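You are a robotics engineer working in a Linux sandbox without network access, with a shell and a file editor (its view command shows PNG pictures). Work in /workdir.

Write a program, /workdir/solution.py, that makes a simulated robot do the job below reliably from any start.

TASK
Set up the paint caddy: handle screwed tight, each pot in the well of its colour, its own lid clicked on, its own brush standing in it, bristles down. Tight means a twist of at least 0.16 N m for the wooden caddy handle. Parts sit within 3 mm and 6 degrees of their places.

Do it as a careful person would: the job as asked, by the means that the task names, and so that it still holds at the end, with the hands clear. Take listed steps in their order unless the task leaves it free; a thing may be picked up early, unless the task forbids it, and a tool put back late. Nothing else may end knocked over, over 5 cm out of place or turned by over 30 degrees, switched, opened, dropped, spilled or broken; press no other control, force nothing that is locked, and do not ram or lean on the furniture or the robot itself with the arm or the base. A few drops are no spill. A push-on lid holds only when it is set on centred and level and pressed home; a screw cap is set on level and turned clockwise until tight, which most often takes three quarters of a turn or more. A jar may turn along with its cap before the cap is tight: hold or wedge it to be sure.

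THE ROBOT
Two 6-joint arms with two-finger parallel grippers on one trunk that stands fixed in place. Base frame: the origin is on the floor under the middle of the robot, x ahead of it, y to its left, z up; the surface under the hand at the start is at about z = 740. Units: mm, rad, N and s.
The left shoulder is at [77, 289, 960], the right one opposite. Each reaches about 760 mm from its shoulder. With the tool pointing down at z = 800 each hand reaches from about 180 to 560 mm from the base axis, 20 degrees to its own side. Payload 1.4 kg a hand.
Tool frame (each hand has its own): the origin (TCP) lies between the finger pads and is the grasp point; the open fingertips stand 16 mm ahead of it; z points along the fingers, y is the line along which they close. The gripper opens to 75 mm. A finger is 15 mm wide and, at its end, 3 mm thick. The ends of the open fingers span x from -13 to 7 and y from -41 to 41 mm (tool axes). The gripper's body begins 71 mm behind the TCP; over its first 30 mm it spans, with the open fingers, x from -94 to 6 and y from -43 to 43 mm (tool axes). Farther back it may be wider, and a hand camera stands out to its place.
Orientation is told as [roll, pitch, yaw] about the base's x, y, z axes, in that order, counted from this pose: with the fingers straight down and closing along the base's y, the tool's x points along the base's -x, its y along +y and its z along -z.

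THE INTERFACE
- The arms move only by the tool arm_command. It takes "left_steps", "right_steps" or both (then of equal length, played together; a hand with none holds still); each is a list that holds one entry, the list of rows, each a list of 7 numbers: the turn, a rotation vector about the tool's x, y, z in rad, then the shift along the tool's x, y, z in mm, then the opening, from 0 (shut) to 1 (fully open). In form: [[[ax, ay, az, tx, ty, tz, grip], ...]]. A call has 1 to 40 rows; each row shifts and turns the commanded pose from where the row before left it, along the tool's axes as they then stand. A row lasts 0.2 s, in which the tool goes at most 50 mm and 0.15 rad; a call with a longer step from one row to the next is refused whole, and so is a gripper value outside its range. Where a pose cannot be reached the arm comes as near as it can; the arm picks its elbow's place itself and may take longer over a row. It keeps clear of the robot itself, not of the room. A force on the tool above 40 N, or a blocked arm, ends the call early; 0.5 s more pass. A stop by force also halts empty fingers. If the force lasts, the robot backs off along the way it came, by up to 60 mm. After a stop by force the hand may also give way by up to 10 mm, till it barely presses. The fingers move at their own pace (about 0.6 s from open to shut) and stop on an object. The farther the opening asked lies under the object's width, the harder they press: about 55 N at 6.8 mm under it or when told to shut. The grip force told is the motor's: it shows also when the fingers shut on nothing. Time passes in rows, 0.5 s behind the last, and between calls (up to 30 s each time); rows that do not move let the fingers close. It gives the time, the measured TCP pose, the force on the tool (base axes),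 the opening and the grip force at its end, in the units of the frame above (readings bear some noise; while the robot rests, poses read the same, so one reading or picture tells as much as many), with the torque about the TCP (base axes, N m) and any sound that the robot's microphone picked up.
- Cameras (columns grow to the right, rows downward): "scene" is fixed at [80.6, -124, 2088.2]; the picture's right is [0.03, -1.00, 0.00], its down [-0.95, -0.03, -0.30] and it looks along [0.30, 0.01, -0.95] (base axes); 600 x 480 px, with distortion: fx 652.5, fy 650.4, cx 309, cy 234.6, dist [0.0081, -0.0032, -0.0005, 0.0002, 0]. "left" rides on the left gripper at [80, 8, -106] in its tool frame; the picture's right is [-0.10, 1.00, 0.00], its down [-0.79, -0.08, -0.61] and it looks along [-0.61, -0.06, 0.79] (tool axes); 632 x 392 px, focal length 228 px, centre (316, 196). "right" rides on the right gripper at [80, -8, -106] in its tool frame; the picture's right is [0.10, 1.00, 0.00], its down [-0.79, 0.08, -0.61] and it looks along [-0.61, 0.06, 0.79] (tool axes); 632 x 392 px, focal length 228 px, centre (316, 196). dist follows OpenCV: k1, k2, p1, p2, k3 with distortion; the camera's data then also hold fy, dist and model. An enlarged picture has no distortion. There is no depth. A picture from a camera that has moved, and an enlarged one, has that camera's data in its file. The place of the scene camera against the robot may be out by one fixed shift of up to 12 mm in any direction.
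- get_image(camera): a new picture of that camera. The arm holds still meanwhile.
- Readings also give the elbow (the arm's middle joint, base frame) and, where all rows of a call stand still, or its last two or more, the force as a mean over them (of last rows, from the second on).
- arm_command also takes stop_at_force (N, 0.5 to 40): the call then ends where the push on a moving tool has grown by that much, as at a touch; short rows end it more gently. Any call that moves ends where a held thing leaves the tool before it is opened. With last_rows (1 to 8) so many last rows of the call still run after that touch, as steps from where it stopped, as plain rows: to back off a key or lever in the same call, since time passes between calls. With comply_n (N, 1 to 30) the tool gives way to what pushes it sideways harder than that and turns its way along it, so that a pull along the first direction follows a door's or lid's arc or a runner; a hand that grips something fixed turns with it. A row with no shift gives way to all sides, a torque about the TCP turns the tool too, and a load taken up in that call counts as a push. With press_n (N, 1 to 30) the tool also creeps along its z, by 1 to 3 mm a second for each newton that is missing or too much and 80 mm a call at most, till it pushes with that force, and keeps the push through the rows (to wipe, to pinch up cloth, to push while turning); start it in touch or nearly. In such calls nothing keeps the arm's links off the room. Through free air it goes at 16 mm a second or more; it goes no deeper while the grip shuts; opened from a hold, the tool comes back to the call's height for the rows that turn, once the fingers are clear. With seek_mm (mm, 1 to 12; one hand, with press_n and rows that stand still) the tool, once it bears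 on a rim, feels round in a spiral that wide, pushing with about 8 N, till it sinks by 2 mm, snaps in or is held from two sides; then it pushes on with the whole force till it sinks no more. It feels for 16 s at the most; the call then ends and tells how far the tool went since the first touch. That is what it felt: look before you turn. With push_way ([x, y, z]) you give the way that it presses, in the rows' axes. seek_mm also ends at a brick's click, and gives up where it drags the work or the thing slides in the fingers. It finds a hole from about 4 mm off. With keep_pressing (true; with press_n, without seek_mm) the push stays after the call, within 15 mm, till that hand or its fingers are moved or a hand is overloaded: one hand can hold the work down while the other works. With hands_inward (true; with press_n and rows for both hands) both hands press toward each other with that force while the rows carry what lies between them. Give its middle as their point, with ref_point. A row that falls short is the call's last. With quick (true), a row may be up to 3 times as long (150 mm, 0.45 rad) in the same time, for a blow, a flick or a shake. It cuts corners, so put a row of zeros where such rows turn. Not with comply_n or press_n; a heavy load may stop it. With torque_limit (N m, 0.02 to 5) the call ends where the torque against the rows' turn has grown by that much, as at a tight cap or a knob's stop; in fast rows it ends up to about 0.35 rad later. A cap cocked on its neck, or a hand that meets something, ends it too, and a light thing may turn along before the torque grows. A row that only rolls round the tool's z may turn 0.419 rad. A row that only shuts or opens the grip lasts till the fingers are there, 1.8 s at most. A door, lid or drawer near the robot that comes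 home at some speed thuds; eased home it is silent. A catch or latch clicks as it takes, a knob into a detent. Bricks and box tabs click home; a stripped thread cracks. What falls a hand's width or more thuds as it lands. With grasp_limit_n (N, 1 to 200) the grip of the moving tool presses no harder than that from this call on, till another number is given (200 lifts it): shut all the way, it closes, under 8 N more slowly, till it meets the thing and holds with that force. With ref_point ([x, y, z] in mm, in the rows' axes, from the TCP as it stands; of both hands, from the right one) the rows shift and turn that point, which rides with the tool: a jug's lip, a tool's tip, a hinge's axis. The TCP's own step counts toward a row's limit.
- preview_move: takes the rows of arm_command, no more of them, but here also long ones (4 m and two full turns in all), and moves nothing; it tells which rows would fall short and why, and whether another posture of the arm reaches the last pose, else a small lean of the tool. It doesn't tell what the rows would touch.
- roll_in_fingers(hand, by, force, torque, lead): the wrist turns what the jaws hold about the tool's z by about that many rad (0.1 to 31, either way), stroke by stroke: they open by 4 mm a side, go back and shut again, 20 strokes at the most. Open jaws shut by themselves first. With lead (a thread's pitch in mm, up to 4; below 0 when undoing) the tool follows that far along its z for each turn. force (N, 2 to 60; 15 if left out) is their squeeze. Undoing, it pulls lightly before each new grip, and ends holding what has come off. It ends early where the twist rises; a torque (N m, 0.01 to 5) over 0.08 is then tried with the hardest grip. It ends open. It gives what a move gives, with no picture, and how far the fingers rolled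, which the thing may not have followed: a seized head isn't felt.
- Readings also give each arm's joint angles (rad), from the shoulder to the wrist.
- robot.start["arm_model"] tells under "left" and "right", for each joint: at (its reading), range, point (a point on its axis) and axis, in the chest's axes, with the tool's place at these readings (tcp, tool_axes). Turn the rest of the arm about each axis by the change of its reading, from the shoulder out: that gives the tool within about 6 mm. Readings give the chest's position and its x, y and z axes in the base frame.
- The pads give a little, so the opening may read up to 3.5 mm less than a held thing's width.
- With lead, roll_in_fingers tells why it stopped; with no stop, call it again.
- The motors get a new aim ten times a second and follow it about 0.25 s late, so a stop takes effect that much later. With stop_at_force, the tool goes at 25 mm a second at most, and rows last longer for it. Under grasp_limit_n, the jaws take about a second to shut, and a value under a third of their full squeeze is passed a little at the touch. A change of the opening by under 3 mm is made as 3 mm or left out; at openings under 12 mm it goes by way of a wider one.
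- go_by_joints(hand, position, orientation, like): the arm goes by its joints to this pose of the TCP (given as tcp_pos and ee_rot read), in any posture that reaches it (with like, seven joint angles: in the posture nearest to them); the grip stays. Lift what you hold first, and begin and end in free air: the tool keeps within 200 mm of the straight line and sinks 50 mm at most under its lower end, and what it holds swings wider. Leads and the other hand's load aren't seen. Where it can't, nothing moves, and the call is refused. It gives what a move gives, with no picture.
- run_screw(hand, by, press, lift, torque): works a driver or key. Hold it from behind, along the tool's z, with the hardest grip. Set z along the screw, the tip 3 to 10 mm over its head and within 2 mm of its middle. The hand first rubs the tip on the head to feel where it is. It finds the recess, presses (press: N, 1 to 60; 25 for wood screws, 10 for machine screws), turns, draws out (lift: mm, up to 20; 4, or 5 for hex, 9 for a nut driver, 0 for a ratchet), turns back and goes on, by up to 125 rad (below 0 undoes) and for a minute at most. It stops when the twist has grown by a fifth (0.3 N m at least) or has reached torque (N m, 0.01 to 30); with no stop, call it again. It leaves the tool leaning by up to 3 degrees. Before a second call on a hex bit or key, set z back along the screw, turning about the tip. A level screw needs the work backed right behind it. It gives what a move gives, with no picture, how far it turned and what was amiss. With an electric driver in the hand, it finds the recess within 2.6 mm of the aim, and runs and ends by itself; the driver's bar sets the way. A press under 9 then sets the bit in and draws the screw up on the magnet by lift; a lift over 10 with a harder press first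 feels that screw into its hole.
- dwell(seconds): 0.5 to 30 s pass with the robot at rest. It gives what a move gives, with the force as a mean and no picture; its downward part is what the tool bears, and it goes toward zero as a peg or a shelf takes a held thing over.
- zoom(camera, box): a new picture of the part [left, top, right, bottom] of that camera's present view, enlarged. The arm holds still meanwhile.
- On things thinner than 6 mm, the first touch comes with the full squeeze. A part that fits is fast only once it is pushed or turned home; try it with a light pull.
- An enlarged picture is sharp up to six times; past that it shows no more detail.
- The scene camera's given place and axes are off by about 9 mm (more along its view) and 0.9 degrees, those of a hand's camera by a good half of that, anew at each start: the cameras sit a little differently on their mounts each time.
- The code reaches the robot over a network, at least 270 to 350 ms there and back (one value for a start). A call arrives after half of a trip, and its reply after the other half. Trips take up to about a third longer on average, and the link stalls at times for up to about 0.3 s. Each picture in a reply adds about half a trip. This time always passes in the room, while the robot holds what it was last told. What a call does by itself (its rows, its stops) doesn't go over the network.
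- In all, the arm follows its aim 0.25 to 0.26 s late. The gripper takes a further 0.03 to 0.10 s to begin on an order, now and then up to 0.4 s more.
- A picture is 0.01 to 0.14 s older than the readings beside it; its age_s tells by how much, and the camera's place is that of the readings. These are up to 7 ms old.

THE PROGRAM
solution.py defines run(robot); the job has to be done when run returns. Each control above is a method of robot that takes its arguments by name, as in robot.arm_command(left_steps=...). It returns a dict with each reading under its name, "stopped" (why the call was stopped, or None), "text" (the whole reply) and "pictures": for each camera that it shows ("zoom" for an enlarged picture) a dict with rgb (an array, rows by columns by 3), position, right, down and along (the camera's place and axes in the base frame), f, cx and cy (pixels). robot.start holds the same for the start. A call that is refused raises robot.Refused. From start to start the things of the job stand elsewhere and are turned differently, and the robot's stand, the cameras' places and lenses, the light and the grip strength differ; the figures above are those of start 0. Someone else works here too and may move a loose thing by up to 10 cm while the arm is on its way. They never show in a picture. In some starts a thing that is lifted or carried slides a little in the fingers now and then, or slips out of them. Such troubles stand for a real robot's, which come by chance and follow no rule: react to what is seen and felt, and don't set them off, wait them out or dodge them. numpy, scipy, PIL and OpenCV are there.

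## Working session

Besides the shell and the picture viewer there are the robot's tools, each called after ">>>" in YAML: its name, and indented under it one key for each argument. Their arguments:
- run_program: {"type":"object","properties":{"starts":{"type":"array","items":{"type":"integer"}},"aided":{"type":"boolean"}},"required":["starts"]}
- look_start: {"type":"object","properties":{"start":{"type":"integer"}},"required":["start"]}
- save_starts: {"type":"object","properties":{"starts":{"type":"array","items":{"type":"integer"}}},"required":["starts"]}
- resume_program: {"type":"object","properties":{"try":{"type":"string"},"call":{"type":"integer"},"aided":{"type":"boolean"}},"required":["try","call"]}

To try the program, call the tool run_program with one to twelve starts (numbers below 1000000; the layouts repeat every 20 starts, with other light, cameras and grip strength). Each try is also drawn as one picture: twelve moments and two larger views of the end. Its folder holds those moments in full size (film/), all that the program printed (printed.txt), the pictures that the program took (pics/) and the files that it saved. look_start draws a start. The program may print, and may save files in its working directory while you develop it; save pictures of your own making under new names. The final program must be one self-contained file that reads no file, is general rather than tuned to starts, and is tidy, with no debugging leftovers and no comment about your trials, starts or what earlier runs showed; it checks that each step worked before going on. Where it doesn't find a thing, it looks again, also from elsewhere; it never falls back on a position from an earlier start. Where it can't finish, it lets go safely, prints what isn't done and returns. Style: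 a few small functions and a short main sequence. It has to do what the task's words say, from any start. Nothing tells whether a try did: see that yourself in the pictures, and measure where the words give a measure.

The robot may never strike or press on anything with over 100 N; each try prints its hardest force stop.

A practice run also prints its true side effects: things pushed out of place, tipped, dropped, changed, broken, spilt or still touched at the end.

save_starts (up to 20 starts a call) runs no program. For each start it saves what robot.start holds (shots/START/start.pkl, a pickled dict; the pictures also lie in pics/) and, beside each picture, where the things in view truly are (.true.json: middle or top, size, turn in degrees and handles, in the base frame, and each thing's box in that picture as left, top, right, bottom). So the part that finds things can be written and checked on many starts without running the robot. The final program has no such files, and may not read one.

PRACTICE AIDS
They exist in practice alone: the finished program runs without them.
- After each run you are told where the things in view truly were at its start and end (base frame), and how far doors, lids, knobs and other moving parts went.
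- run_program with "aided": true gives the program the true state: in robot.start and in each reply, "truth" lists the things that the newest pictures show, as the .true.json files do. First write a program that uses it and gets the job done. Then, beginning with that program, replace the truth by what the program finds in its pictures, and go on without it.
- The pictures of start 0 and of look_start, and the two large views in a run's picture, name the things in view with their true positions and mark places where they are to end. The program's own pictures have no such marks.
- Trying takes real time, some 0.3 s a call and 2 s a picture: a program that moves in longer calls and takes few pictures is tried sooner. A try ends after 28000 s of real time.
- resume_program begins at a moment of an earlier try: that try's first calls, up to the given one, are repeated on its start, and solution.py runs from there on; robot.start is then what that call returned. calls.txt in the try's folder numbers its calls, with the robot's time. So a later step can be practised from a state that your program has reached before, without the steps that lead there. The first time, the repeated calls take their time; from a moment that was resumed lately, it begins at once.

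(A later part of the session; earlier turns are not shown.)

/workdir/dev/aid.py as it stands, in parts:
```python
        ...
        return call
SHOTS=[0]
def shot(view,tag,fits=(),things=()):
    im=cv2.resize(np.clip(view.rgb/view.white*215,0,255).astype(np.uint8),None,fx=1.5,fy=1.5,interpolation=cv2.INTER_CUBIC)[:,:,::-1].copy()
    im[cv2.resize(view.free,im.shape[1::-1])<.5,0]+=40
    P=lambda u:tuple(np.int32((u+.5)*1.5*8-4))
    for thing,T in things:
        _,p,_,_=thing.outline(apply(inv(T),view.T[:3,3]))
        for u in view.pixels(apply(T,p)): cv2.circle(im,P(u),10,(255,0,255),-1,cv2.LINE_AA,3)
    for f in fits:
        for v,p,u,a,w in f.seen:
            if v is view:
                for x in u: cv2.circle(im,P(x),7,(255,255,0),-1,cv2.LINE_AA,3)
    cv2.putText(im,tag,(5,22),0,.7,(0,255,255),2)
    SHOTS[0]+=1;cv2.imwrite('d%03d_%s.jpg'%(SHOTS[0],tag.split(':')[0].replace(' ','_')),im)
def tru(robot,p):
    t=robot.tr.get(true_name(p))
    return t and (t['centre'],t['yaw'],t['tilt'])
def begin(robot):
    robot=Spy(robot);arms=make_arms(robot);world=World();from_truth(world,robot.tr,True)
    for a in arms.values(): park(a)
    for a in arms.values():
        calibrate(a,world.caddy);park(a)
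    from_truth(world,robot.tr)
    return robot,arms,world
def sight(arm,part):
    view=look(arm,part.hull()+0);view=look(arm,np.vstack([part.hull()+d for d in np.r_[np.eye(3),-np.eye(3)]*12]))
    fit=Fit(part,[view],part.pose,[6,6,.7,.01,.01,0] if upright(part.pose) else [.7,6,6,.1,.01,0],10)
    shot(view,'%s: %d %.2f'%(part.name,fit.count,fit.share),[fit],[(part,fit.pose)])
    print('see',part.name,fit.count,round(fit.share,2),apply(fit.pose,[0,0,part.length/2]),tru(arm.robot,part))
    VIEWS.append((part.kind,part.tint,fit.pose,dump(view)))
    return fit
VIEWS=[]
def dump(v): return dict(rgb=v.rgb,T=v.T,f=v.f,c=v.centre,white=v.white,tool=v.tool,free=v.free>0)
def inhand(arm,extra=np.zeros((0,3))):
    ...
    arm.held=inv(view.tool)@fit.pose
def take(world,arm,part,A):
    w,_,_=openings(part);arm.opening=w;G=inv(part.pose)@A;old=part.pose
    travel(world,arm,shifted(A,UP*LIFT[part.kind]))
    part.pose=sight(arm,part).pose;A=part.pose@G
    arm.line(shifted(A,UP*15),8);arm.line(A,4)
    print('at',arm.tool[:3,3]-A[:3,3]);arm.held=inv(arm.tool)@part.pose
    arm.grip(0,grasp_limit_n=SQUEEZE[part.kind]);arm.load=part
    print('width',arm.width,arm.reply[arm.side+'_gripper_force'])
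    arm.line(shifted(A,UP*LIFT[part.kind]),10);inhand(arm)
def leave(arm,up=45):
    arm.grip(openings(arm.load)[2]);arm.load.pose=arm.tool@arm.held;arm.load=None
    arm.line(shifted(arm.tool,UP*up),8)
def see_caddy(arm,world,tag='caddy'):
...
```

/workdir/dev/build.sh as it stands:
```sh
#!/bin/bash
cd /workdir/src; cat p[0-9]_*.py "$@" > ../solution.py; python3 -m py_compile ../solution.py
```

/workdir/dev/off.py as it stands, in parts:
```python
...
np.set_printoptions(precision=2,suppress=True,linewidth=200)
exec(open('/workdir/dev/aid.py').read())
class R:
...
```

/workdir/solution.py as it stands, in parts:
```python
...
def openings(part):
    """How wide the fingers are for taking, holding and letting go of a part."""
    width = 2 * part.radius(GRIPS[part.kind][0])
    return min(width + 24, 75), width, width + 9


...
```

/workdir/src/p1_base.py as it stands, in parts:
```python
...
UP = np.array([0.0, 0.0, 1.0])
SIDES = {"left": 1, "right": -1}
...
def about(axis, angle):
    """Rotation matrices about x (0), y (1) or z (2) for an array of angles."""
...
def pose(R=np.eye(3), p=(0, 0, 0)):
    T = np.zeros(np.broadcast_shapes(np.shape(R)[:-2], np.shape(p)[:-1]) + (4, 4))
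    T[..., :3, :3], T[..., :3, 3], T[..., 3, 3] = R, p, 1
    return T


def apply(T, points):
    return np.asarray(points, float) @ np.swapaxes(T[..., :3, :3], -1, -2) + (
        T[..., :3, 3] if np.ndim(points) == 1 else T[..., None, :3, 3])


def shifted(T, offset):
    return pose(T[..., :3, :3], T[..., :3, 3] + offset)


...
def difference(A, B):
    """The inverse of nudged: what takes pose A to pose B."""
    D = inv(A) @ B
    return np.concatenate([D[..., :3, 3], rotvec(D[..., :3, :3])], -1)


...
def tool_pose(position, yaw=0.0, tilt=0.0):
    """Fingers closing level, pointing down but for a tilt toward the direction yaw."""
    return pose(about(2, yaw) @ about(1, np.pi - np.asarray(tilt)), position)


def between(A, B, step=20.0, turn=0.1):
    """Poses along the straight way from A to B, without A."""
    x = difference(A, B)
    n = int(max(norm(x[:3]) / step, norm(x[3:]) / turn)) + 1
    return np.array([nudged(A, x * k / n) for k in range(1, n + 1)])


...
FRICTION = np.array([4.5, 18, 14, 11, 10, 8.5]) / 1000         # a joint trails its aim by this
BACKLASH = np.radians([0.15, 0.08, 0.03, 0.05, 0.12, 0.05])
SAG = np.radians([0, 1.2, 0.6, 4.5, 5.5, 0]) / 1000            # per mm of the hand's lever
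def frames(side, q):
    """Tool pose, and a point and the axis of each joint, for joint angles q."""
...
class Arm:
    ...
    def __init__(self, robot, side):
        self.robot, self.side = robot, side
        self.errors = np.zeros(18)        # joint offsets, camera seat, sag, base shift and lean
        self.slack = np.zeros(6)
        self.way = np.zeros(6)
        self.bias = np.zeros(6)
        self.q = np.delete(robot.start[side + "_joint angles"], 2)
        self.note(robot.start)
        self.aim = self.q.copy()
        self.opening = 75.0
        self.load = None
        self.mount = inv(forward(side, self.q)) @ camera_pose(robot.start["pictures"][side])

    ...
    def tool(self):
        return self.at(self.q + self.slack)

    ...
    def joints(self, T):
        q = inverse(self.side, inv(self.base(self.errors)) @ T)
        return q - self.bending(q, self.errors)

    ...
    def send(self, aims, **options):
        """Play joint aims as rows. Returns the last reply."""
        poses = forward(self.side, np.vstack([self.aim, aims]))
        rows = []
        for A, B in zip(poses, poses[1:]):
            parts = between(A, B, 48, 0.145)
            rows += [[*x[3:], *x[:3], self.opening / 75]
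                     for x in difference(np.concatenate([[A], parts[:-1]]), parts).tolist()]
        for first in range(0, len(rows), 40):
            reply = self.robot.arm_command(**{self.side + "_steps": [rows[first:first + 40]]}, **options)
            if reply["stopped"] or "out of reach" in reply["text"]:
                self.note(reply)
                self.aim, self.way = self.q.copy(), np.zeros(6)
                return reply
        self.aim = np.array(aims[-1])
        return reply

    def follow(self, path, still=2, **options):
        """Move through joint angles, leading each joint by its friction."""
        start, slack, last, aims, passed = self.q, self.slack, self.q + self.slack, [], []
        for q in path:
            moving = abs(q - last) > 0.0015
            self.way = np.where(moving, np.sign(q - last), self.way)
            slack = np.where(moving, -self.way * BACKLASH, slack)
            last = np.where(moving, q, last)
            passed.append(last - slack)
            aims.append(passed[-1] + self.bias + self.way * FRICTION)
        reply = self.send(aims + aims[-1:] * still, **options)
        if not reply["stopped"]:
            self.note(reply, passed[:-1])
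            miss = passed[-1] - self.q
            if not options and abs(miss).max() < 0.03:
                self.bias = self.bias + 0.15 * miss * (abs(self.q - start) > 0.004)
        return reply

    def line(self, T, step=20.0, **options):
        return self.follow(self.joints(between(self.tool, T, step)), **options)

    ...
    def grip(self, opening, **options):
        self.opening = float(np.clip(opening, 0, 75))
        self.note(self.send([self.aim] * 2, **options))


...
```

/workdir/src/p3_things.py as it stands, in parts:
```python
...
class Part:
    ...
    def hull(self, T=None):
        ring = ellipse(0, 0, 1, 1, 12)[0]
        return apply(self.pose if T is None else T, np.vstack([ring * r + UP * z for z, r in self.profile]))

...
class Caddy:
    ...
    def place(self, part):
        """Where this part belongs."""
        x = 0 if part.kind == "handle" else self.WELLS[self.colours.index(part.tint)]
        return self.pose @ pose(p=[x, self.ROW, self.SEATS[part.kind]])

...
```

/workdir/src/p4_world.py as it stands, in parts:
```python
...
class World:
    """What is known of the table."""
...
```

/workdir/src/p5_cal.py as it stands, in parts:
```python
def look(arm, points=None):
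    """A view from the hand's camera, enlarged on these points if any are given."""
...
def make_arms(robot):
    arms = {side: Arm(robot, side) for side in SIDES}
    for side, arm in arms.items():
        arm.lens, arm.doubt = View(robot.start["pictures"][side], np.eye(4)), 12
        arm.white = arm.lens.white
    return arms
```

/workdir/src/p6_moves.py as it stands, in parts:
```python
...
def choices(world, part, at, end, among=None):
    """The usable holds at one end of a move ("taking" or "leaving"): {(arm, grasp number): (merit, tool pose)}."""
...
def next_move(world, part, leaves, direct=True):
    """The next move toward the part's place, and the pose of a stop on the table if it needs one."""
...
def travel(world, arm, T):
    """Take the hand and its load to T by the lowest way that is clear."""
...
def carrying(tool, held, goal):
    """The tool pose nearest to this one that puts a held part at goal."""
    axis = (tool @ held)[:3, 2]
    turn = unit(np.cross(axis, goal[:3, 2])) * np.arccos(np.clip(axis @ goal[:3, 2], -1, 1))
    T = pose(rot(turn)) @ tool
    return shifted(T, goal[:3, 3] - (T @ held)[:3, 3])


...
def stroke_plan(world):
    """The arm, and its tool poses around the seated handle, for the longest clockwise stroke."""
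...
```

```bash
cd /workdir; python3 - <<'E'
s=open('src/p1_base.py').read()
s=s.replace('''BACKLASH =''','''STIFFNESS = np.array([80, 80, 80, 10, 10, 10]) * 1000.0        # N mm per rad
BACKLASH =''',1)
s=s.replace('''    def follow(self, path, still=2, **options):
        """Move through joint angles, leading each joint by its friction."""''','''    def follow(self, path, push=0.0, **options):
        """Move through joint angles, leading each joint by its friction and by a downward push."""''')
s=s.replace('''        reply = self.send(aims + aims[-1:] * still, **options)''','''        T, points, axes = frames(self.side, np.array(passed))
        levers = np.cross(axes, T[:, None, :3, 3] - points)[..., 2]
        pushes = np.interp(np.arange(1, len(aims) + 1), [0, min(len(aims), 8)], [self.push, push])
        aims, self.push = list(aims - levers * pushes[:, None] / STIFFNESS), push
        reply = self.send(aims + aims[-1:] * 2, **options)''')
s=s.replace("if not options and abs(miss).max() < 0.03:","if not pushes.any() and abs(miss).max() < 0.015:")
s=s.replace("        self.load = None\n","        self.push = 0.0\n        self.load = None\n")
s=s.replace("self.aim, self.way = self.q.copy(), np.zeros(6)","self.aim, self.way, self.push = self.q.copy(), np.zeros(6), 0.0")
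open('src/p1_base.py','w').write(s)
s=open('dev/aid.py').read()
s=s.replace("arms=make_arms(robot);world=World();","arms=make_arms(robot);world=World(list(arms.values()));")
s=s.replace("view=look(arm,part.hull()+0);view","view")
s=s.replace('''def take(world,arm,part,A):
    w,_,_=openings(part);arm.opening=w;''','''def take(world,part,m):
    arm,A=m.arm,m.take
    for a in world.arms:
        if a is not arm and getattr(a,'out',0): travel(world,a,tool_pose([250,500*SIDES[a.side],1000],.7*SIDES[a.side],.2));a.out=0
    arm.out=1;arm.opening=m.grasp.taking;''')
s=s.replace("arm.grip(openings(arm.load)[2]);","arm.grip(arm.width+11);")
s=s.replace("im[cv2.resize(view.free,im.shape[1::-1])<.5,0]+=40","cv2.drawContours(im,cv2.findContours(np.uint8(cv2.resize(view.free,im.shape[1::-1])<.5),1,2)[0],-1,(255,0,0),1)")
s+='''
def hover(arm,T,pt=np.zeros(3)):
    for k in range(5):
        arm.line(T,3);e=apply(arm.tool,pt)-apply(T,pt);print('   hover',e)
        if norm(e[:2])<.6:break
def ypr(T): return round(np.degrees(np.arctan2(T[1,0],T[0,0])),1)
'''
open('dev/aid.py','w').write(s)
E
cat > dev/e8.py <<'E'

def run(robot):
    robot,arms,world=begin(robot);h=world.handle
    try:
        arm,g,S=stroke_plan(world);leaves={(arm,g):(0,S[0])}
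        while 1:
            m,stop=next_move(world,h,leaves);take(world,h,m);arm=m.arm
            if stop is None:break
            travel(world,arm,shifted(m.leave,UP*35));inhand(arm)
            B=carrying(arm.tool,arm.held,stop);arm.line(shifted(B,UP*8),5);arm.line(shifted(B,-UP*3),2);print('set',arm.tool[:3,3]-B[:3,3],arm.force)
            leave(arm);sight(arm,h)
        travel(world,arm,shifted(m.leave,UP*35))
        for k in range(6):
            inhand(arm);see_caddy(arm,world)
            B=carrying(arm.tool,arm.held,world.caddy.place(h))
            hover(arm,shifted(B,UP*21),arm.held[:3,3]);inhand(arm,apply(world.caddy.place(h),[[0,0,-10]]))
            arm.follow(arm.joints(between(shifted(B,UP*21),shifted(B,UP*10),1.5)));e=arm.tool[:3,3]-B[:3,3];print('down',e,arm.force)
            if e[2]<13.5:break
            arm.line(shifted(B,UP*28),4)
        for k in range(3):
            arm.follow(arm.joints(np.array([shifted(B,UP*(arm.tool[2,3]-B[2,3]-2))]*3)),push=3);print('push',arm.tool[:3,3]-B[:3,3],arm.force)
        inhand(arm,apply(world.caddy.place(h),[[0,0,-10]]))
        dz=arm.tool[2,3]-B[2,3];T0=shifted(B,UP*dz)
        for k in range(8):
            C=pose(p=world.caddy.place(h)[:3,3])
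            P=np.array([C@pose(about(2,-a))@inv(C)@T0 for a in np.radians(np.arange(0,91,5))])
            for part in (P[1:10],P[10:]):
                arm.follow(arm.joints(part),push=3);d=difference(part[-1],arm.tool)
                print('turn',k,arm.tool[:3,3]-part[-1][:3,3],np.degrees(arm.tool[:3,:3]@d[3:]),arm.force,np.round(np.array(arm.reply[arm.side+'_ft_torque'])*100),arm.reply['stopped'])
            T0=shifted(T0,UP*(arm.tool[2,3]-T0[2,3]));P[:,2,3]=T0[2,3]
            arm.follow(arm.joints(P[-1:].repeat(3,0)));arm.grip(55)
            arm.follow(arm.joints(P[::-2]));see_caddy(arm,world);print('   ',tru(robot,h))
            T0=carrying(P[0],arm.held,shifted(world.caddy.place(h),UP*(T0[2,3]-B[2,3])));arm.line(T0,3)
            arm.grip(0,grasp_limit_n=20)
        leave(arm);sight(arm,h);see_caddy(arm,world)
    finally:
        pickle.dump(VIEWS,open('views.pkl','wb'))
E
dev/build.sh ../dev/aid.py ../dev/e8.py
```

```text
(no output)
```

>>> run_program:
  starts: [2]
  aided: true

```text
start 2: the program ran to its end; ended at 344 s after 145 calls; force stops 0; side effects: none; picture: runs/012_start2/film.png
truly, at the start (base frame, mm): paint caddy middle [472.0, 36.0, 764.0], turned -92.0 degrees; red paint pot middle [529.0, 261.0, 771.0], turned -19.0 degrees; red chubby brush middle [433.0, -251.0, 822.0], turned -78.0 degrees; yellow paint pot middle [520.0, 428.0, 771.0], turned 75.0 degrees; yellow chubby brush middle [442.0, -296.0, 822.0], turned -78.0 degrees; green paint pot middle [653.0, 279.0, 771.0], turned -166.0 degrees; green chubby brush middle [452.0, -341.0, 822.0], turned -78.0 degrees; blue paint pot middle [612.0, 116.0, 771.0], turned 43.0 degrees; blue chubby brush middle [423.0, -206.0, 822.0], turned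 -78.0 degrees; wooden caddy handle middle [273.0, 174.0, 757.0], turned -115.0 degrees; red funnel lid middle [331.0, -96.0, 751.0], turned -93.0 degrees; yellow funnel lid middle [435.0, 362.0, 751.0], turned 174.0 degrees; green funnel lid middle [365.0, 170.0, 751.0], turned 73.0 degrees; blue funnel lid middle [598.0, -60.0, 751.0], turned 64.0 degrees; brush block middle [437.0, -273.0, 764.0], turned -78.0 degrees
truly, at the end (base frame, mm): paint caddy middle [471.0, 37.0, 764.0], turned -92.0 degrees; red paint pot middle [529.0, 261.0, 771.0], turned -19.0 degrees; red chubby brush middle [433.0, -251.0, 822.0], turned -78.0 degrees; yellow paint pot middle [520.0, 428.0, 771.0], turned 75.0 degrees; yellow chubby brush middle [442.0, -296.0, 822.0], turned -78.0 degrees; green paint pot middle [653.0, 279.0, 771.0], turned -166.0 degrees; green chubby brush middle [452.0, -341.0, 822.0], turned -78.0 degrees; blue paint pot middle [612.0, 116.0, 771.0], turned 43.0 degrees; blue chubby brush middle [423.0, -206.0, 822.0], turned -78.0 degrees; wooden caddy handle middle [477.0, 37.0, 829.0], turned -150.0 degrees; red funnel lid middle [331.0, -96.0, 751.0], turned -93.0 degrees; yellow funnel lid middle [435.0, 362.0, 751.0], turned 174.0 degrees; blue funnel lid middle [598.0, -60.0, 751.0], turned 64.0 degrees; leaflet middle [788.0, 15.0, 873.0], turned -96.0 degrees; brush block middle [437.0, -273.0, 764.0], turned -78.0 degrees
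7.5] ([477.0, 35.0, 849.0], -148.0, 0)
down [ 0.3  0.1 13. ] [ 1.9 -1.5 -0. ]
push [0.3 0.6 9.2] [ 1.2 -0.6  0. ]
push [0.3 0.3 4.7] [ 1.5 -1.   0.2]
push [0.5 0.6 2.8] [ 2.1 -1.7  3.3]
held brown handle 96 0.76 [-0.1 -0.   0. ] [-0.   0.1 -0. ] [478.2  36.9 829.5] ([478.0, 36.0, 832.0], -149.0, 0)
turn 0 [-0.3 -0.2 -0.3] [-0.1 -0.3  0.3] [ 2.6 -1.   4.2] [-3. 11.  3.] None
turn 0 [-0.6 -0.4 -0.4] [-0.  -0.2  0.3] [-2.   1.3  3.9] [ 2. 16.  7.] None
caddy 276 1.0 [471.5  35.6 771.9] -92.1 [472.0, 36.0, 764.0] -92.0
    ([478.0, 36.0, 831.0], 121.0, 0)
turn 1 [-0.1  0.7  0.9] [ 0.3 -0.2  0.9] [ 2.1 -0.5  4.7] [-8.  2.  8.] None
turn 1 [-0.3  0.9  0.3] [ 0.3 -0.3  0.6] [-2.5  1.4  2.7] [0. 1. 4.] None
caddy 278 1.0 [471.3  35.6 772. ] -92.1 [472.0, 36.0, 764.0] -92.0
    ([478.0, 36.0, 831.0], 31.0, 0)
turn 2 [-0.2  0.7  0.4] [ 0.3 -0.   0.6] [ 1.5 -0.5  3. ] [-12.  -1.   5.] None
turn 2 [-0.3  1.3  0.6] [ 0.2 -0.1  0.4] [-2.5  1.8  2.4] [ 0. -7.  6.] None
caddy 276 0.99 [471.5  36.  771.9] -92.1 [472.0, 36.0, 764.0] -92.0
    ([478.0, 36.0, 831.0], -59.0, 0)
turn 3 [-0.6  0.6  0.3] [ 0.2 -0.   0.7] [ 1.5 -0.7  3.1] [-9.  2.  3.] None
turn 3 [-0.5  1.   0.3] [ 0.1 -0.1  0.4] [-2.7  1.5  2.9] [ 2. -7.  5.] None
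caddy 276 0.99 [471.8  36.2 772. ] -92.0 [472.0, 36.0, 764.0] -92.0
    ([478.0, 36.0, 830.0], -150.0, 0)
turn 4 [-1.1  0.4 -0.5] [0.  0.  0.5] [ 1.5 -0.4  2.4] [-8.  1.  7.] None
turn 4 [-0.5  1.  -0.4] [ 0.1 -0.1  0.6] [-1.6  1.5  3.7] [0. 9. 5.] None
caddy 278 1.0 [471.6  36.  772.1] -92.0 [471.0, 36.0, 764.0] -92.0
    ([477.0, 36.0, 830.0], 120.0, 0)
turn 5 [-1.2  1.  -1.1] [0.1 0.1 0.6] [ 1.3 -0.7  1.9] [-2.  3.  5.] None
turn 5 [-0.6  1.3 -0.9] [ 0.3 -0.   0.6] [-2.5  1.6  3.1] [-2.  0.  2.] None
caddy 282 1.0 [471.7  35.9 772.1] -92.1 [471.0, 36.0, 764.0] -92.0
    ([477.0, 36.0, 830.0], 30.0, 0)
turn 6 [-0.8  1.3 -0.7] [ 0.  -0.   0.4] [ 2.  -0.9  4. ] [2. 2. 5.] None
turn 6 [-0.5  1.5 -1.4] [ 0.1 -0.1  0.6] [-2.4  1.4  2.9] [ 3. -3.  7.] None
caddy 280 0.99 [471.6  36.5 772.1] -92.1 [471.0, 36.0, 764.0] -92.0
    ([477.0, 36.0, 829.0], -60.0, 0)
turn 7 [-1.6  1.1 -0.9] [ 0.2 -0.   0.4] [ 1.4 -0.5  2.6] [2. 4. 7.] None
turn 7 [-0.9  2.  -1.9] [ 0.3 -0.1  0.5] [-2.9  2.   2.7] [-2. -7.  7.] None
caddy 281 1.0 [471.8  36.5 772.3] -92.0 [471.0, 37.0, 764.0] -92.0
    ([477.0, 37.0, 829.0], -150.0, 0)
see brown handle 119 0.73 [477.9  36.7 827. ] ([477.0, 37.0, 829.0], -150.0, 0)
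caddy 274 0.98 [471.3  36.7 771.4] -92.1 [471.0, 37.0, 764.0] -92.0
```

```bash
cd /workdir; head -60 runs/012_start2/printed.txt | cut -c1-200; grep -i -e sound -e heard -e stopped -e reach runs/012_start2/replies.txt
```

```text
    [0.9 0.6 1.  0.9 1.1 1.  1.2 1.2 0.6 0.9] [-0.4  0.3  0.1 -0.2 -1.9  0.4] [-2.9 -1.   6.4] [-0.   1.2  4.6  0.2] [ 0.1 -1.1]
    [0.9 0.5 1.3 1.  0.7 2.4 1.1 0.8 0.9 2. ] [ 0.  -0.   0.4  2.2  0.3 -0.9] [ 1.5 -0.4 -1.4] [-0.   9.   1.1 -2.1] [ 0.1 -1.1]
see brown handle 156 0.96 [273.3 173.8 755.9] ([273.0, 174.0, 757.0], -115.0, 88)
at [2.  0.  0.4]
width 34.6 25.8
held brown handle 127 0.93 [ 1.2  1.6 -2.8] [-0.4 -0.1 -0. ] [270.9 170.8 801. ] ([271.0, 172.0, 801.0], -34.0, 88)
held brown handle 129 0.95 [ 0.   0.1 -0. ] [-0.  -0.1 -0. ] [326.3  43.2 821.3] ([326.0, 44.0, 822.0], 156.0, 2)
set [ 0.8 -1.4 -0.6] [-0.9  0.9  3.7]
see brown handle 81 0.73 [322.6  44.1 793. ] ([322.0, 44.0, 795.0], 155.0, 0)
see brown handle 126 0.81 [323.9  44.9 792.7] ([322.0, 44.0, 795.0], 155.0, 0)
at [ 0.5 -0.1  0.1]
width 34.6 28.2
held brown handle 123 0.97 [-1.2  1.5  1.5] [ 0.8  0.1 -0. ] [321.9  43.5 836.7] ([322.0, 44.0, 838.0], 155.0, 1)
held brown handle 119 0.93 [-0.  0. -0.] [ 0. -0. -0.] [476.7  33.9 864.5] ([476.0, 33.0, 866.0], -148.0, 1)
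caddy 272 1.0 [472.2  36.4 772. ] -92.0 [472.0, 36.0, 764.0] -92.0
   hover [-1.8  0.5 -1.1]
   hover [-0.6 -0.1  1.3]
   hover [ 0.2 -0.2 -0.4]
held brown handle 114 0.89 [ 0.1 -0.   0. ] [-0.  -0.1 -0. ] [477.7  35.9 847.5] ([477.0, 35.0, 849.0], -148.0, 0)
down [ 0.3  0.1 13. ] [ 1.9 -1.5 -0. ]
push [0.3 0.6 9.2] [ 1.2 -0.6  0. ]
push [0.3 0.3 4.7] [ 1.5 -1.   0.2]
push [0.5 0.6 2.8] [ 2.1 -1.7  3.3]
held brown handle 96 0.76 [-0.1 -0.   0. ] [-0.   0.1 -0. ] [478.2  36.9 829.5] ([478.0, 36.0, 832.0], -149.0, 0)
turn 0 [-0.3 -0.2 -0.3] [-0.1 -0.3  0.3] [ 2.6 -1.   4.2] [-3. 11.  3.] None
turn 0 [-0.6 -0.4 -0.4] [-0.  -0.2  0.3] [-2.   1.3  3.9] [ 2. 16.  7.] None
caddy 276 1.0 [471.5  35.6 771.9] -92.1 [472.0, 36.0, 764.0] -92.0
    ([478.0, 36.0, 831.0], 121.0, 0)
turn 1 [-0.1  0.7  0.9] [ 0.3 -0.2  0.9] [ 2.1 -0.5  4.7] [-8.  2.  8.] None
turn 1 [-0.3  0.9  0.3] [ 0.3 -0.3  0.6] [-2.5  1.4  2.7] [0. 1. 4.] None
caddy 278 1.0 [471.3  35.6 772. ] -92.1 [472.0, 36.0, 764.0] -92.0
    ([478.0, 36.0, 831.0], 31.0, 0)
turn 2 [-0.2  0.7  0.4] [ 0.3 -0.   0.6] [ 1.5 -0.5  3. ] [-12.  -1.   5.] None
turn 2 [-0.3  1.3  0.6] [ 0.2 -0.1  0.4] [-2.5  1.8  2.4] [ 0. -7.  6.] None
caddy 276 0.99 [471.5  36.  771.9] -92.1 [472.0, 36.0, 764.0] -92.0
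    ([478.0, 36.0, 831.0], -59.0, 0)
turn 3 [-0.6  0.6  0.3] [ 0.2 -0.   0.7] [ 1.5 -0.7  3.1] [-9.  2.  3.] None
turn 3 [-0.5  1.   0.3] [ 0.1 -0.1  0.4] [-2.7  1.5  2.9] [ 2. -7.  5.] None
caddy 276 0.99 [471.8  36.2 772. ] -92.0 [472.0, 36.0, 764.0] -92.0
    ([478.0, 36.0, 830.0], -150.0, 0)
turn 4 [-1.1  0.4 -0.5] [0.  0.  0.5] [ 1.5 -0.4  2.4] [-8.  1.  7.] None
turn 4 [-0.5  1.  -0.4] [ 0.1 -0.1  0.6] [-1.6  1.5  3.7] [0. 9. 5.] None
caddy 278 1.0 [471.6  36.  772.1] -92.0 [471.0, 36.0, 764.0] -92.0
    ([477.0, 36.0, 830.0], 120.0, 0)
turn 5 [-1.2  1.  -1.1] [0.1 0.1 0.6] [ 1.3 -0.7  1.9] [-2.  3.  5.] None
turn 5 [-0.6  1.3 -0.9] [ 0.3 -0.   0.6] [-2.5  1.6  3.1] [-2.  0.  2.] None
caddy 282 1.0 [471.7  35.9 772.1] -92.1 [471.0, 36.0, 764.0] -92.0
    ([477.0, 36.0, 830.0], 30.0, 0)
turn 6 [-0.8  1.3 -0.7] [ 0.  -0.   0.4] [ 2.  -0.9  4. ] [2. 2. 5.] None
turn 6 [-0.5  1.5 -1.4] [ 0.1 -0.1  0.6] [-2.4  1.4  2.9] [ 3. -3.  7.] None
caddy 280 0.99 [471.6  36.5 772.1] -92.1 [471.0, 36.0, 764.0] -92.0
    ([477.0, 36.0, 829.0], -60.0, 0)
turn 7 [-1.6  1.1 -0.9] [ 0.2 -0.   0.4] [ 1.4 -0.5  2.6] [2. 4. 7.] None
turn 7 [-0.9  2.  -1.9] [ 0.3 -0.1  0.5] [-2.9  2.   2.7] [-2. -7.  7.] None
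caddy 281 1.0 [471.8  36.5 772.3] -92.0 [471.0, 37.0, 764.0] -92.0
    ([477.0, 37.0, 829.0], -150.0, 0)
see brown handle 119 0.73 [477.9  36.7 827. ] ([477.0, 37.0, 829.0], -150.0, 0)
caddy 274 0.98 [471.3  36.7 771.4] -92.1 [471.0, 37.0, 764.0] -92.0
```

```bash
cd /workdir; python3 - <<'E'
s=open('dev/aid.py').read()
s=s.replace("SHOTS=[0]","""SHOTS=[0]
_print=print
def print(*a):
    with open('log.txt','a') as f: _print(*a,file=f)
if 'truth' in globals(): print=_print""")
open('dev/aid.py','w').write(s)
s=open('dev/e8.py').read()
s=s.replace("for k in range(8):","for k in range(20):").replace("for part in (P[1:10],P[10:]):","for part in ((P[1:],) if k<12 else (P[1:4],P[4:7],P[7:10],P[10:13],P[13:16],P[16:])):")
s=s.replace("arm.reply['stopped'])","arm.reply['stopped'],ypr(arm.tool))")
s=s.replace("            arm.grip(0,grasp_limit_n=20)","            if abs(ypr(world.caddy.pose)+92)>25: break\n            arm.grip(0,grasp_limit_n=20)")
open('dev/e8.py','w').write(s)
E
dev/build.sh ../dev/aid.py ../dev/e8.py
```

```text
(no output)
```

>>> run_program:
  starts: [2]
  aided: true

```text
start 2: the program ran to its end; ended at 602 s after 260 calls; force stops 0; side effects: none; picture: runs/013_start2/film.png
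truly, at the start (base frame, mm): paint caddy middle [472.0, 36.0, 764.0], turned -92.0 degrees; red paint pot middle [529.0, 261.0, 771.0], turned -19.0 degrees; red chubby brush middle [433.0, -251.0, 822.0], turned -78.0 degrees; yellow paint pot middle [520.0, 428.0, 771.0], turned 75.0 degrees; yellow chubby brush middle [442.0, -296.0, 822.0], turned -78.0 degrees; green paint pot middle [653.0, 279.0, 771.0], turned -166.0 degrees; green chubby brush middle [452.0, -341.0, 822.0], turned -78.0 degrees; blue paint pot middle [612.0, 116.0, 771.0], turned 43.0 degrees; blue chubby brush middle [423.0, -206.0, 822.0], turned -78.0 degrees; wooden caddy handle middle [273.0, 174.0, 757.0], turned -115.0 degrees; red funnel lid middle [331.0, -96.0, 751.0], turned -93.0 degrees; yellow funnel lid middle [435.0, 362.0, 751.0], turned 174.0 degrees; green funnel lid middle [365.0, 170.0, 751.0], turned 73.0 degrees; blue funnel lid middle [598.0, -60.0, 751.0], turned 64.0 degrees; brush block middle [437.0, -273.0, 764.0], turned -78.0 degrees
truly, at the end (base frame, mm): paint caddy middle [467.0, 35.0, 764.0], turned -100.0 degrees; red paint pot middle [529.0, 261.0, 771.0], turned -19.0 degrees; red chubby brush middle [433.0, -251.0, 822.0], turned -78.0 degrees; yellow paint pot middle [520.0, 428.0, 771.0], turned 75.0 degrees; yellow chubby brush middle [442.0, -296.0, 822.0], turned -78.0 degrees; green paint pot middle [653.0, 279.0, 771.0], turned -166.0 degrees; green chubby brush middle [452.0, -341.0, 822.0], turned -78.0 degrees; blue paint pot middle [612.0, 116.0, 771.0], turned 43.0 degrees; blue chubby brush middle [423.0, -206.0, 822.0], turned -78.0 degrees; wooden caddy handle middle [473.0, 34.0, 827.0], turned -160.0 degrees; red funnel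 lid middle [331.0, -96.0, 751.0], turned -93.0 degrees; yellow funnel lid middle [435.0, 362.0, 751.0], turned 174.0 degrees; green funnel lid middle [365.0, 170.0, 751.0], turned 73.0 degrees; blue funnel lid middle [598.0, -60.0, 751.0], turned 64.0 degrees; leaflet middle [788.0, 15.0, 873.0], turned -96.0 degrees; brush block middle [437.0, -273.0, 764.0], turned -78.0 degrees
```

```bash
cd /workdir; tail -n +50 runs/013_start2/log.txt | cut -c1-200; grep -i -e sound -e heard -e stopped -e reach runs/013_start2/replies.txt
```

```text
    ([478.0, 36.0, 829.0], 117.0, 0)
turn 9 [ 1.2  1.4 -2.1] [ 0.6 -0.1  0.5] [-2.8  1.9  2.2] [  0. -14.   5.] None 105.3
caddy 279 1.0 [470.5  33.9 772. ] -92.3 [472.0, 36.0, 764.0] -92.0
    ([478.0, 36.0, 828.0], 27.0, 0)
turn 10 [ 1.1  3.3 -2.7] [1.1 0.1 0.5] [-2.9  2.4  2.5] [  5. -12.  -1.] None 105.3
caddy 277 1.0 [470.7  34.  772. ] -92.3 [472.0, 36.0, 764.0] -92.0
    ([478.0, 36.0, 828.0], -63.0, 0)
turn 11 [ 1.1  1.9 -2. ] [ 0.4 -0.1  0.5] [-2.9  1.8  2.3] [ -2. -21.   8.] None 105.4
caddy 275 0.99 [470.5  33.6 772.1] -92.4 [472.0, 36.0, 764.0] -92.0
    ([478.0, 35.0, 828.0], -153.0, 0)
turn 12 [ 0.   0.6 -1.4] [ 0.4 -0.1  0.3] [ 2.4 -0.4  4.3] [-7. -7.  9.] None -180.0
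turn 12 [ 0.8  2.4 -0.8] [0.6 0.1 0.9] [ 1.6 -0.5  4.3] [-5. -5.  3.] None 165.6
turn 12 [ 1.   2.5 -0.7] [ 0.6 -0.   0.6] [ 1.6 -1.1  4.2] [ 9. -6.  6.] None 150.4
turn 12 [ 1.1  2.4 -1.2] [ 0.7 -0.3  0.5] [-1.6  1.5  3.6] [-1. -7.  7.] None 135.2
turn 12 [ 1.4  2.5 -1.2] [ 0.4 -0.5  0.5] [-2.4  1.6  3.1] [ 3. -9.  7.] None 120.2
turn 12 [ 1.3  2.9 -1.3] [ 0.6 -0.3  0.7] [-2.6  1.9  2.8] [ 4. -4.  6.] None 105.4
caddy 278 1.0 [470.8  33.2 772.1] -92.4 [472.0, 35.0, 764.0] -92.0
    ([478.0, 35.0, 828.0], 117.0, 0)
turn 13 [0.5 0.5 0.7] [ 0.5 -0.2  0.4] [ 2.  -0.2  5.2] [-13.  -7.   7.] None -179.9
turn 13 [0.9 2.4 0.4] [0.5 0.  0.7] [ 1.4 -0.5  2.5] [ 1. -4.  2.] None 165.4
turn 13 [1.2 2.3 0.5] [ 0.5 -0.2  0.5] [ 1.5 -0.8  5.1] [-1. -4.  7.] None 150.2
turn 13 [1.6 2.4 1.1] [ 0.4 -0.3  0.6] [-0.3  0.5  2.6] [ 4. -8.  4.] None 135.3
turn 13 [1.3 2.5 0.8] [ 0.5 -0.1  0.6] [-2.7  1.6  3.1] [  4. -13.   5.] None 120.4
turn 13 [1.3 2.5 0.7] [ 0.4 -0.3  0.6] [-2.5  1.7  3.7] [ 6. -9.  7.] None 105.4
caddy 277 0.99 [470.8  32.7 772. ] -92.4 [472.0, 35.0, 764.0] -92.0
    ([478.0, 35.0, 827.0], 27.0, 0)
turn 14 [-0.4  0.5 -2. ] [ 0.3 -0.   0.5] [ 2.1 -0.6  3.5] [-11.   1.   5.] None -179.7
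turn 14 [ 0.8  2.6 -1.1] [0.5 0.2 0.6] [ 1.8 -0.9  4.7] [-4. -3.  1.] None 165.4
turn 14 [ 0.9  2.7 -0.8] [ 0.5 -0.1  0.7] [ 1.7 -0.7  3.3] [-2. -2.  3.] None 150.4
turn 14 [ 0.9  2.6 -1.7] [ 0.5 -0.1  0.5] [-1.6  1.5  3.2] [-1. -7.  4.] None 135.3
turn 14 [ 1.1  2.9 -1.8] [ 0.5 -0.2  0.5] [-2.7  2.   2.7] [ -3. -11.   6.] None 120.3
turn 14 [ 1.2  3.2 -2.1] [ 0.7 -0.3  0.6] [-2.2  1.8  2.9] [  5. -12.   4.] None 105.4
caddy 281 1.0 [470.7  32.5 772.1] -92.4 [472.0, 35.0, 764.0] -92.0
    ([478.0, 35.0, 827.0], -63.0, 0)
turn 15 [-0.3  0.6 -1.9] [0.3 0.2 0.4] [ 2.3 -0.1  4.4] [-14.  -3.   9.] None -179.8
turn 15 [ 0.7  2.6 -0.9] [0.4 0.1 0.6] [ 1.1 -0.4  2.1] [-7. -6.  8.] None 165.4
turn 15 [ 0.4  3.5 -2.6] [ 0.5 -0.1  0.6] [ 2.  -0.9  4. ] [7. 1. 7.] None 150.3
turn 15 [ 0.6  3.3 -2.2] [0.7 0.2 0.5] [-2.9  1.9  2.2] [  1. -11.   6.] None 135.3
turn 15 [ 1.   3.4 -2.1] [ 0.5 -0.2  1.4] [-2.2  1.6  2.4] [  8. -13.  21.] None 121.2
turn 15 [ 0.7  3.2 -2.4] [0.4 0.2 2.3] [-2.5  1.3  2.3] [ 1. -9. 34.] None 107.1
caddy 281 1.01 [470.9  32.6 772. ] -92.4 [472.0, 35.0, 764.0] -92.0
    ([478.0, 35.0, 827.0], -149.0, 0)
turn 16 [-1.6  1.1 -4.2] [0.5 0.4 1.5] [ 1.7 -0.7  3.2] [ 2. -3. 28.] None -178.8
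turn 16 [ 1.9  1.4 -4.9] [0.  0.2 2.4] [ 2.1 -1.4  1.8] [-7.  4. 33.] None 167.3
turn 16 [ 4.6 -0.1 -5.2] [-0.5 -0.6  1.8] [ 2.7 -2.   0.1] [11.  6. 23.] None 151.7
turn 16 [ 0.5  0.2 -6.5] [-0.1  0.5  2.7] [-1.4  0.6  0.5] [ 4. -4. 43.] None 137.7
turn 16 [-0.3 -1.8 -6.5] [-0.5  0.4  2.2] [-2.2  0.5  0.8] [ 3. -5. 34.] None 122.2
turn 16 [-1.7 -2.6 -6.8] [-0.7  0.8  1. ] [-2.3  0.2  1. ] [ 2.  2. 15.] None 106.1
caddy 265 1.0 [466.9  33.6 772. ] -94.5 [468.0, 36.0, 764.0] -94.0
    ([474.0, 35.0, 827.0], -154.0, 0)
turn 17 [-2.8  1.4 -8.3] [0.5 0.8 1.9] [ 2.3 -1.   0.8] [ 0.  0. 32.] None -178.4
turn 17 [-3.1  3.5 -8.3] [0.5 1.3 2.6] [ 1.7 -1.6  2.3] [ 7.  1. 35.] None 167.4
turn 17 [-4.   5.2 -8.7] [1.1 1.3 1.8] [ 1.8 -0.9  2.3] [ 1. -3. 28.] None 151.6
turn 17 [-4.   6.5 -9.5] [1.1 1.6 2.7] [-2.4  1.5  0.3] [ 4. -2. 38.] None 137.6
turn 17 [-3.4  6.4 -9.4] [1.2 1.  2.9] [-2.1  2.3  0.1] [ 0. -4. 38.] None 122.9
turn 17 [-4.1  7.5 -9.7] [1.5 1.3 2.7] [-2.6  2.1  0.6] [ 2. -7. 33.] None 107.8
caddy 246 1.0 [465.4  33.5 771.9] -100.2 [467.0, 36.0, 764.0] -100.0
    ([473.0, 35.0, 827.0], -160.0, 0)
turn 18 [-2.   1.4 -0. ] [0.6 0.4 2.3] [ 0.8 -0.7  4. ] [ 5. -1. 41.] None -178.0
turn 18 [-2.9  3.9 -0.6] [0.8 0.6 2. ] [ 0.9 -1.   4.6] [ 4. -3. 29.] None 166.7
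turn 18 [-3.9  5.1  0.3] [1.  1.1 2.5] [ 0.7 -0.5  4.8] [ 5. -4. 40.] None 152.3
turn 18 [-4.2  6.5 -0.6] [1.3 1.1 3.1] [-2.6  1.9  3.8] [ -1. -12.  42.] None 137.9
turn 18 [-3.7  7.5 -0.6] [1.5 1.  2.3] [-3.2  2.8  4.5] [ -3. -17.  27.] None 122.2
turn 18 [-2.7  7.5 -0.5] [1.3 1.  2.7] [-3.3  2.4  3.8] [ -2. -14.  34.] None 107.7
caddy 247 1.0 [465.7  33.4 772. ] -100.3 [467.0, 36.0, 764.0] -100.0
    ([473.0, 35.0, 827.0], -160.0, 0)
turn 19 [-2.6  2.5  0. ] [0.7 0.3 1.8] [ 1.5 -0.1  3.9] [ 2. -4. 36.] None -178.5
turn 19 [-3.8  4.  -0.2] [0.8 1.  1.6] [ 0.7 -0.5  5.4] [ 7. -8. 31.] None 166.3
turn 19 [-4.6  5.1 -0.5] [1.  1.  2.5] [ 0.6 -0.2  5.2] [ 1. -8. 41.] None 152.3
turn 19 [-4.6  5.6 -0.4] [1.2 1.1 3.1] [-3.5  2.7  4.4] [  0. -15.  41.] None 137.9
turn 19 [-3.6  7.4 -0.4] [1.4 1.1 2.3] [-3.5  2.5  4. ] [ -1. -14.  32.] None 122.3
turn 19 [-2.8  7.2 -0.1] [1.7 0.8 2.8] [-3.3  2.6  4.1] [ -3. -21.  37.] None 107.7
caddy 248 1.01 [466.   33.1 771.8] -100.4 [467.0, 35.0, 764.0] -100.0
    ([473.0, 34.0, 827.0], -160.0, 0)
see brown handle 23 0.14 [471.7  34.2 777.1] ([473.0, 34.0, 827.0], -160.0, 0)
caddy 266 1.0 [467.7  34.7 773.3] -100.1 [467.0, 35.0, 764.0] -100.0
```

```bash
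cd /workdir; cut -d: -f1 runs/013_start2/replies.txt | grep -v '^#' | sed 's/[0-9.]*//g' | sort | uniq -c | sort -n | head -8
cat > dev/e9.py <<'E'

def run(robot):
    robot,arms,world=begin(robot)
    try:
      for p in world.pots[:3]+world.lids[:3]+world.brushes[:3]:
        goal=world.caddy.place(p);m,stop=next_move(world,p,choices(world,p,goal,'leaving'));assert stop is None
        print('=====',p.name,m.arm.side,np.degrees(np.arccos(-m.take[2,2])).round())
        take(world,p,m);arm=m.arm;H={'pot':24,'lid':10,'brush':84}[p.kind]
        if p.kind=='brush': arm.line(shifted(arm.tool,UP*15))
        travel(world,arm,shifted(m.leave,UP*(H+18)));inhand(arm);see_caddy(arm,world)
        goal=world.caddy.place(p);B=carrying(arm.tool,arm.held,goal)
        hover(arm,shifted(B,UP*(H+5)),arm.held[:3,3]);inhand(arm,apply(goal,[[0,0,-10]]))
        def rep(t): print(t,arm.tool[:3,3]-B[:3,3],np.degrees(difference(B,arm.tool)[3:]),arm.force,arm.reply['stopped'],[l for l in arm.reply['text'].split('\n') if 'ound' in l or 'lick' in l or 'eard' in l])
        z=H+5
        for z2 in {'pot':(14,0),'lid':(8,4),'brush':(60,30,5)}[p.kind]:
            arm.follow(arm.joints(between(shifted(B,UP*z),shifted(B,UP*z2),3)));z=z2;rep(z)
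        for F in {'pot':(3,),'lid':(3,6,9,12,15,18,22,26),'brush':(1,2)}[p.kind]:
            arm.follow(arm.joints(np.array([shifted(B,UP*(arm.tool[2,3]-B[2,3]))]*4)),push=F);rep('F%d'%F)
            if arm.reply['stopped'] or 'lick' in arm.reply['text']:break
        inhand(arm,apply(goal,[[0,0,-10]]))
        arm.follow(arm.joints(np.array([arm.tool]*4)));rep('relax')
        leave(arm);p.pose=shifted(p.pose,0);see_caddy(arm,world);sight(arm,p)
    finally:
        pickle.dump(VIEWS,open('views.pkl','wb'))
E
dev/build.sh ../dev/aid.py ../dev/e9.py
```

```text
     10  times; it has an f, cx and cy of its own
     12 right joints allow a turn about the tool's z of
     42 taken
    196 left joints allow a turn about the tool's z of
    208 chest axes
    208 chest position
    208 clock
    208 left_contact_force
```

>>> run_program:
  starts: [2]
  aided: true

```text
start 2: the program ran to its end; ended at 586 s after 292 calls; force stops 0; side effects: none; picture: runs/014_start2/film.png
truly, at the start (base frame, mm): paint caddy middle [472.0, 36.0, 764.0], turned -92.0 degrees; red paint pot middle [529.0, 261.0, 771.0], turned -19.0 degrees; red chubby brush middle [433.0, -251.0, 822.0], turned -78.0 degrees; yellow paint pot middle [520.0, 428.0, 771.0], turned 75.0 degrees; yellow chubby brush middle [442.0, -296.0, 822.0], turned -78.0 degrees; green paint pot middle [653.0, 279.0, 771.0], turned -166.0 degrees; green chubby brush middle [452.0, -341.0, 822.0], turned -78.0 degrees; blue paint pot middle [612.0, 116.0, 771.0], turned 43.0 degrees; blue chubby brush middle [423.0, -206.0, 822.0], turned -78.0 degrees; wooden caddy handle middle [273.0, 174.0, 757.0], turned -115.0 degrees; red funnel lid middle [331.0, -96.0, 751.0], turned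 -93.0 degrees; yellow funnel lid middle [435.0, 362.0, 751.0], turned 174.0 degrees; green funnel lid middle [365.0, 170.0, 751.0], turned 73.0 degrees; blue funnel lid middle [598.0, -60.0, 751.0], turned 64.0 degrees; brush block middle [437.0, -273.0, 764.0], turned -78.0 degrees
truly, at the end (base frame, mm): paint caddy middle [472.0, 36.0, 764.0], turned -92.0 degrees; red paint pot middle [483.0, 172.0, 779.0], turned -2.0 degrees; red chubby brush middle [484.0, 172.0, 826.0], turned -38.0 degrees; yellow paint pot middle [480.0, 98.0, 779.0], turned 11.0 degrees; yellow chubby brush middle [479.0, 99.0, 826.0], turned -2.0 degrees; green paint pot middle [476.0, -27.0, 779.0], turned 156.0 degrees; green chubby brush middle [476.0, -28.0, 827.0], turned -38.0 degrees; blue paint pot middle [612.0, 116.0, 771.0], turned 43.0 degrees; blue chubby brush middle [423.0, -206.0, 822.0], turned -78.0 degrees; wooden caddy handle middle [273.0, 174.0, 757.0], turned -115.0 degrees; red funnel lid middle [483.0, 172.0, 811.0], turned -58.0 degrees; yellow funnel lid middle [479.0, 98.0, 812.0], turned 67.0 degrees; green funnel lid middle [476.0, -27.0, 811.0], turned 67.0 degrees; blue funnel lid middle [598.0, -60.0, 751.0], turned 64.0 degrees; brush block middle [437.0, -273.0, 764.0], turned -78.0 degrees; leaflet middle [788.0, 15.0, 873.0], turned -96.0 degrees
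```

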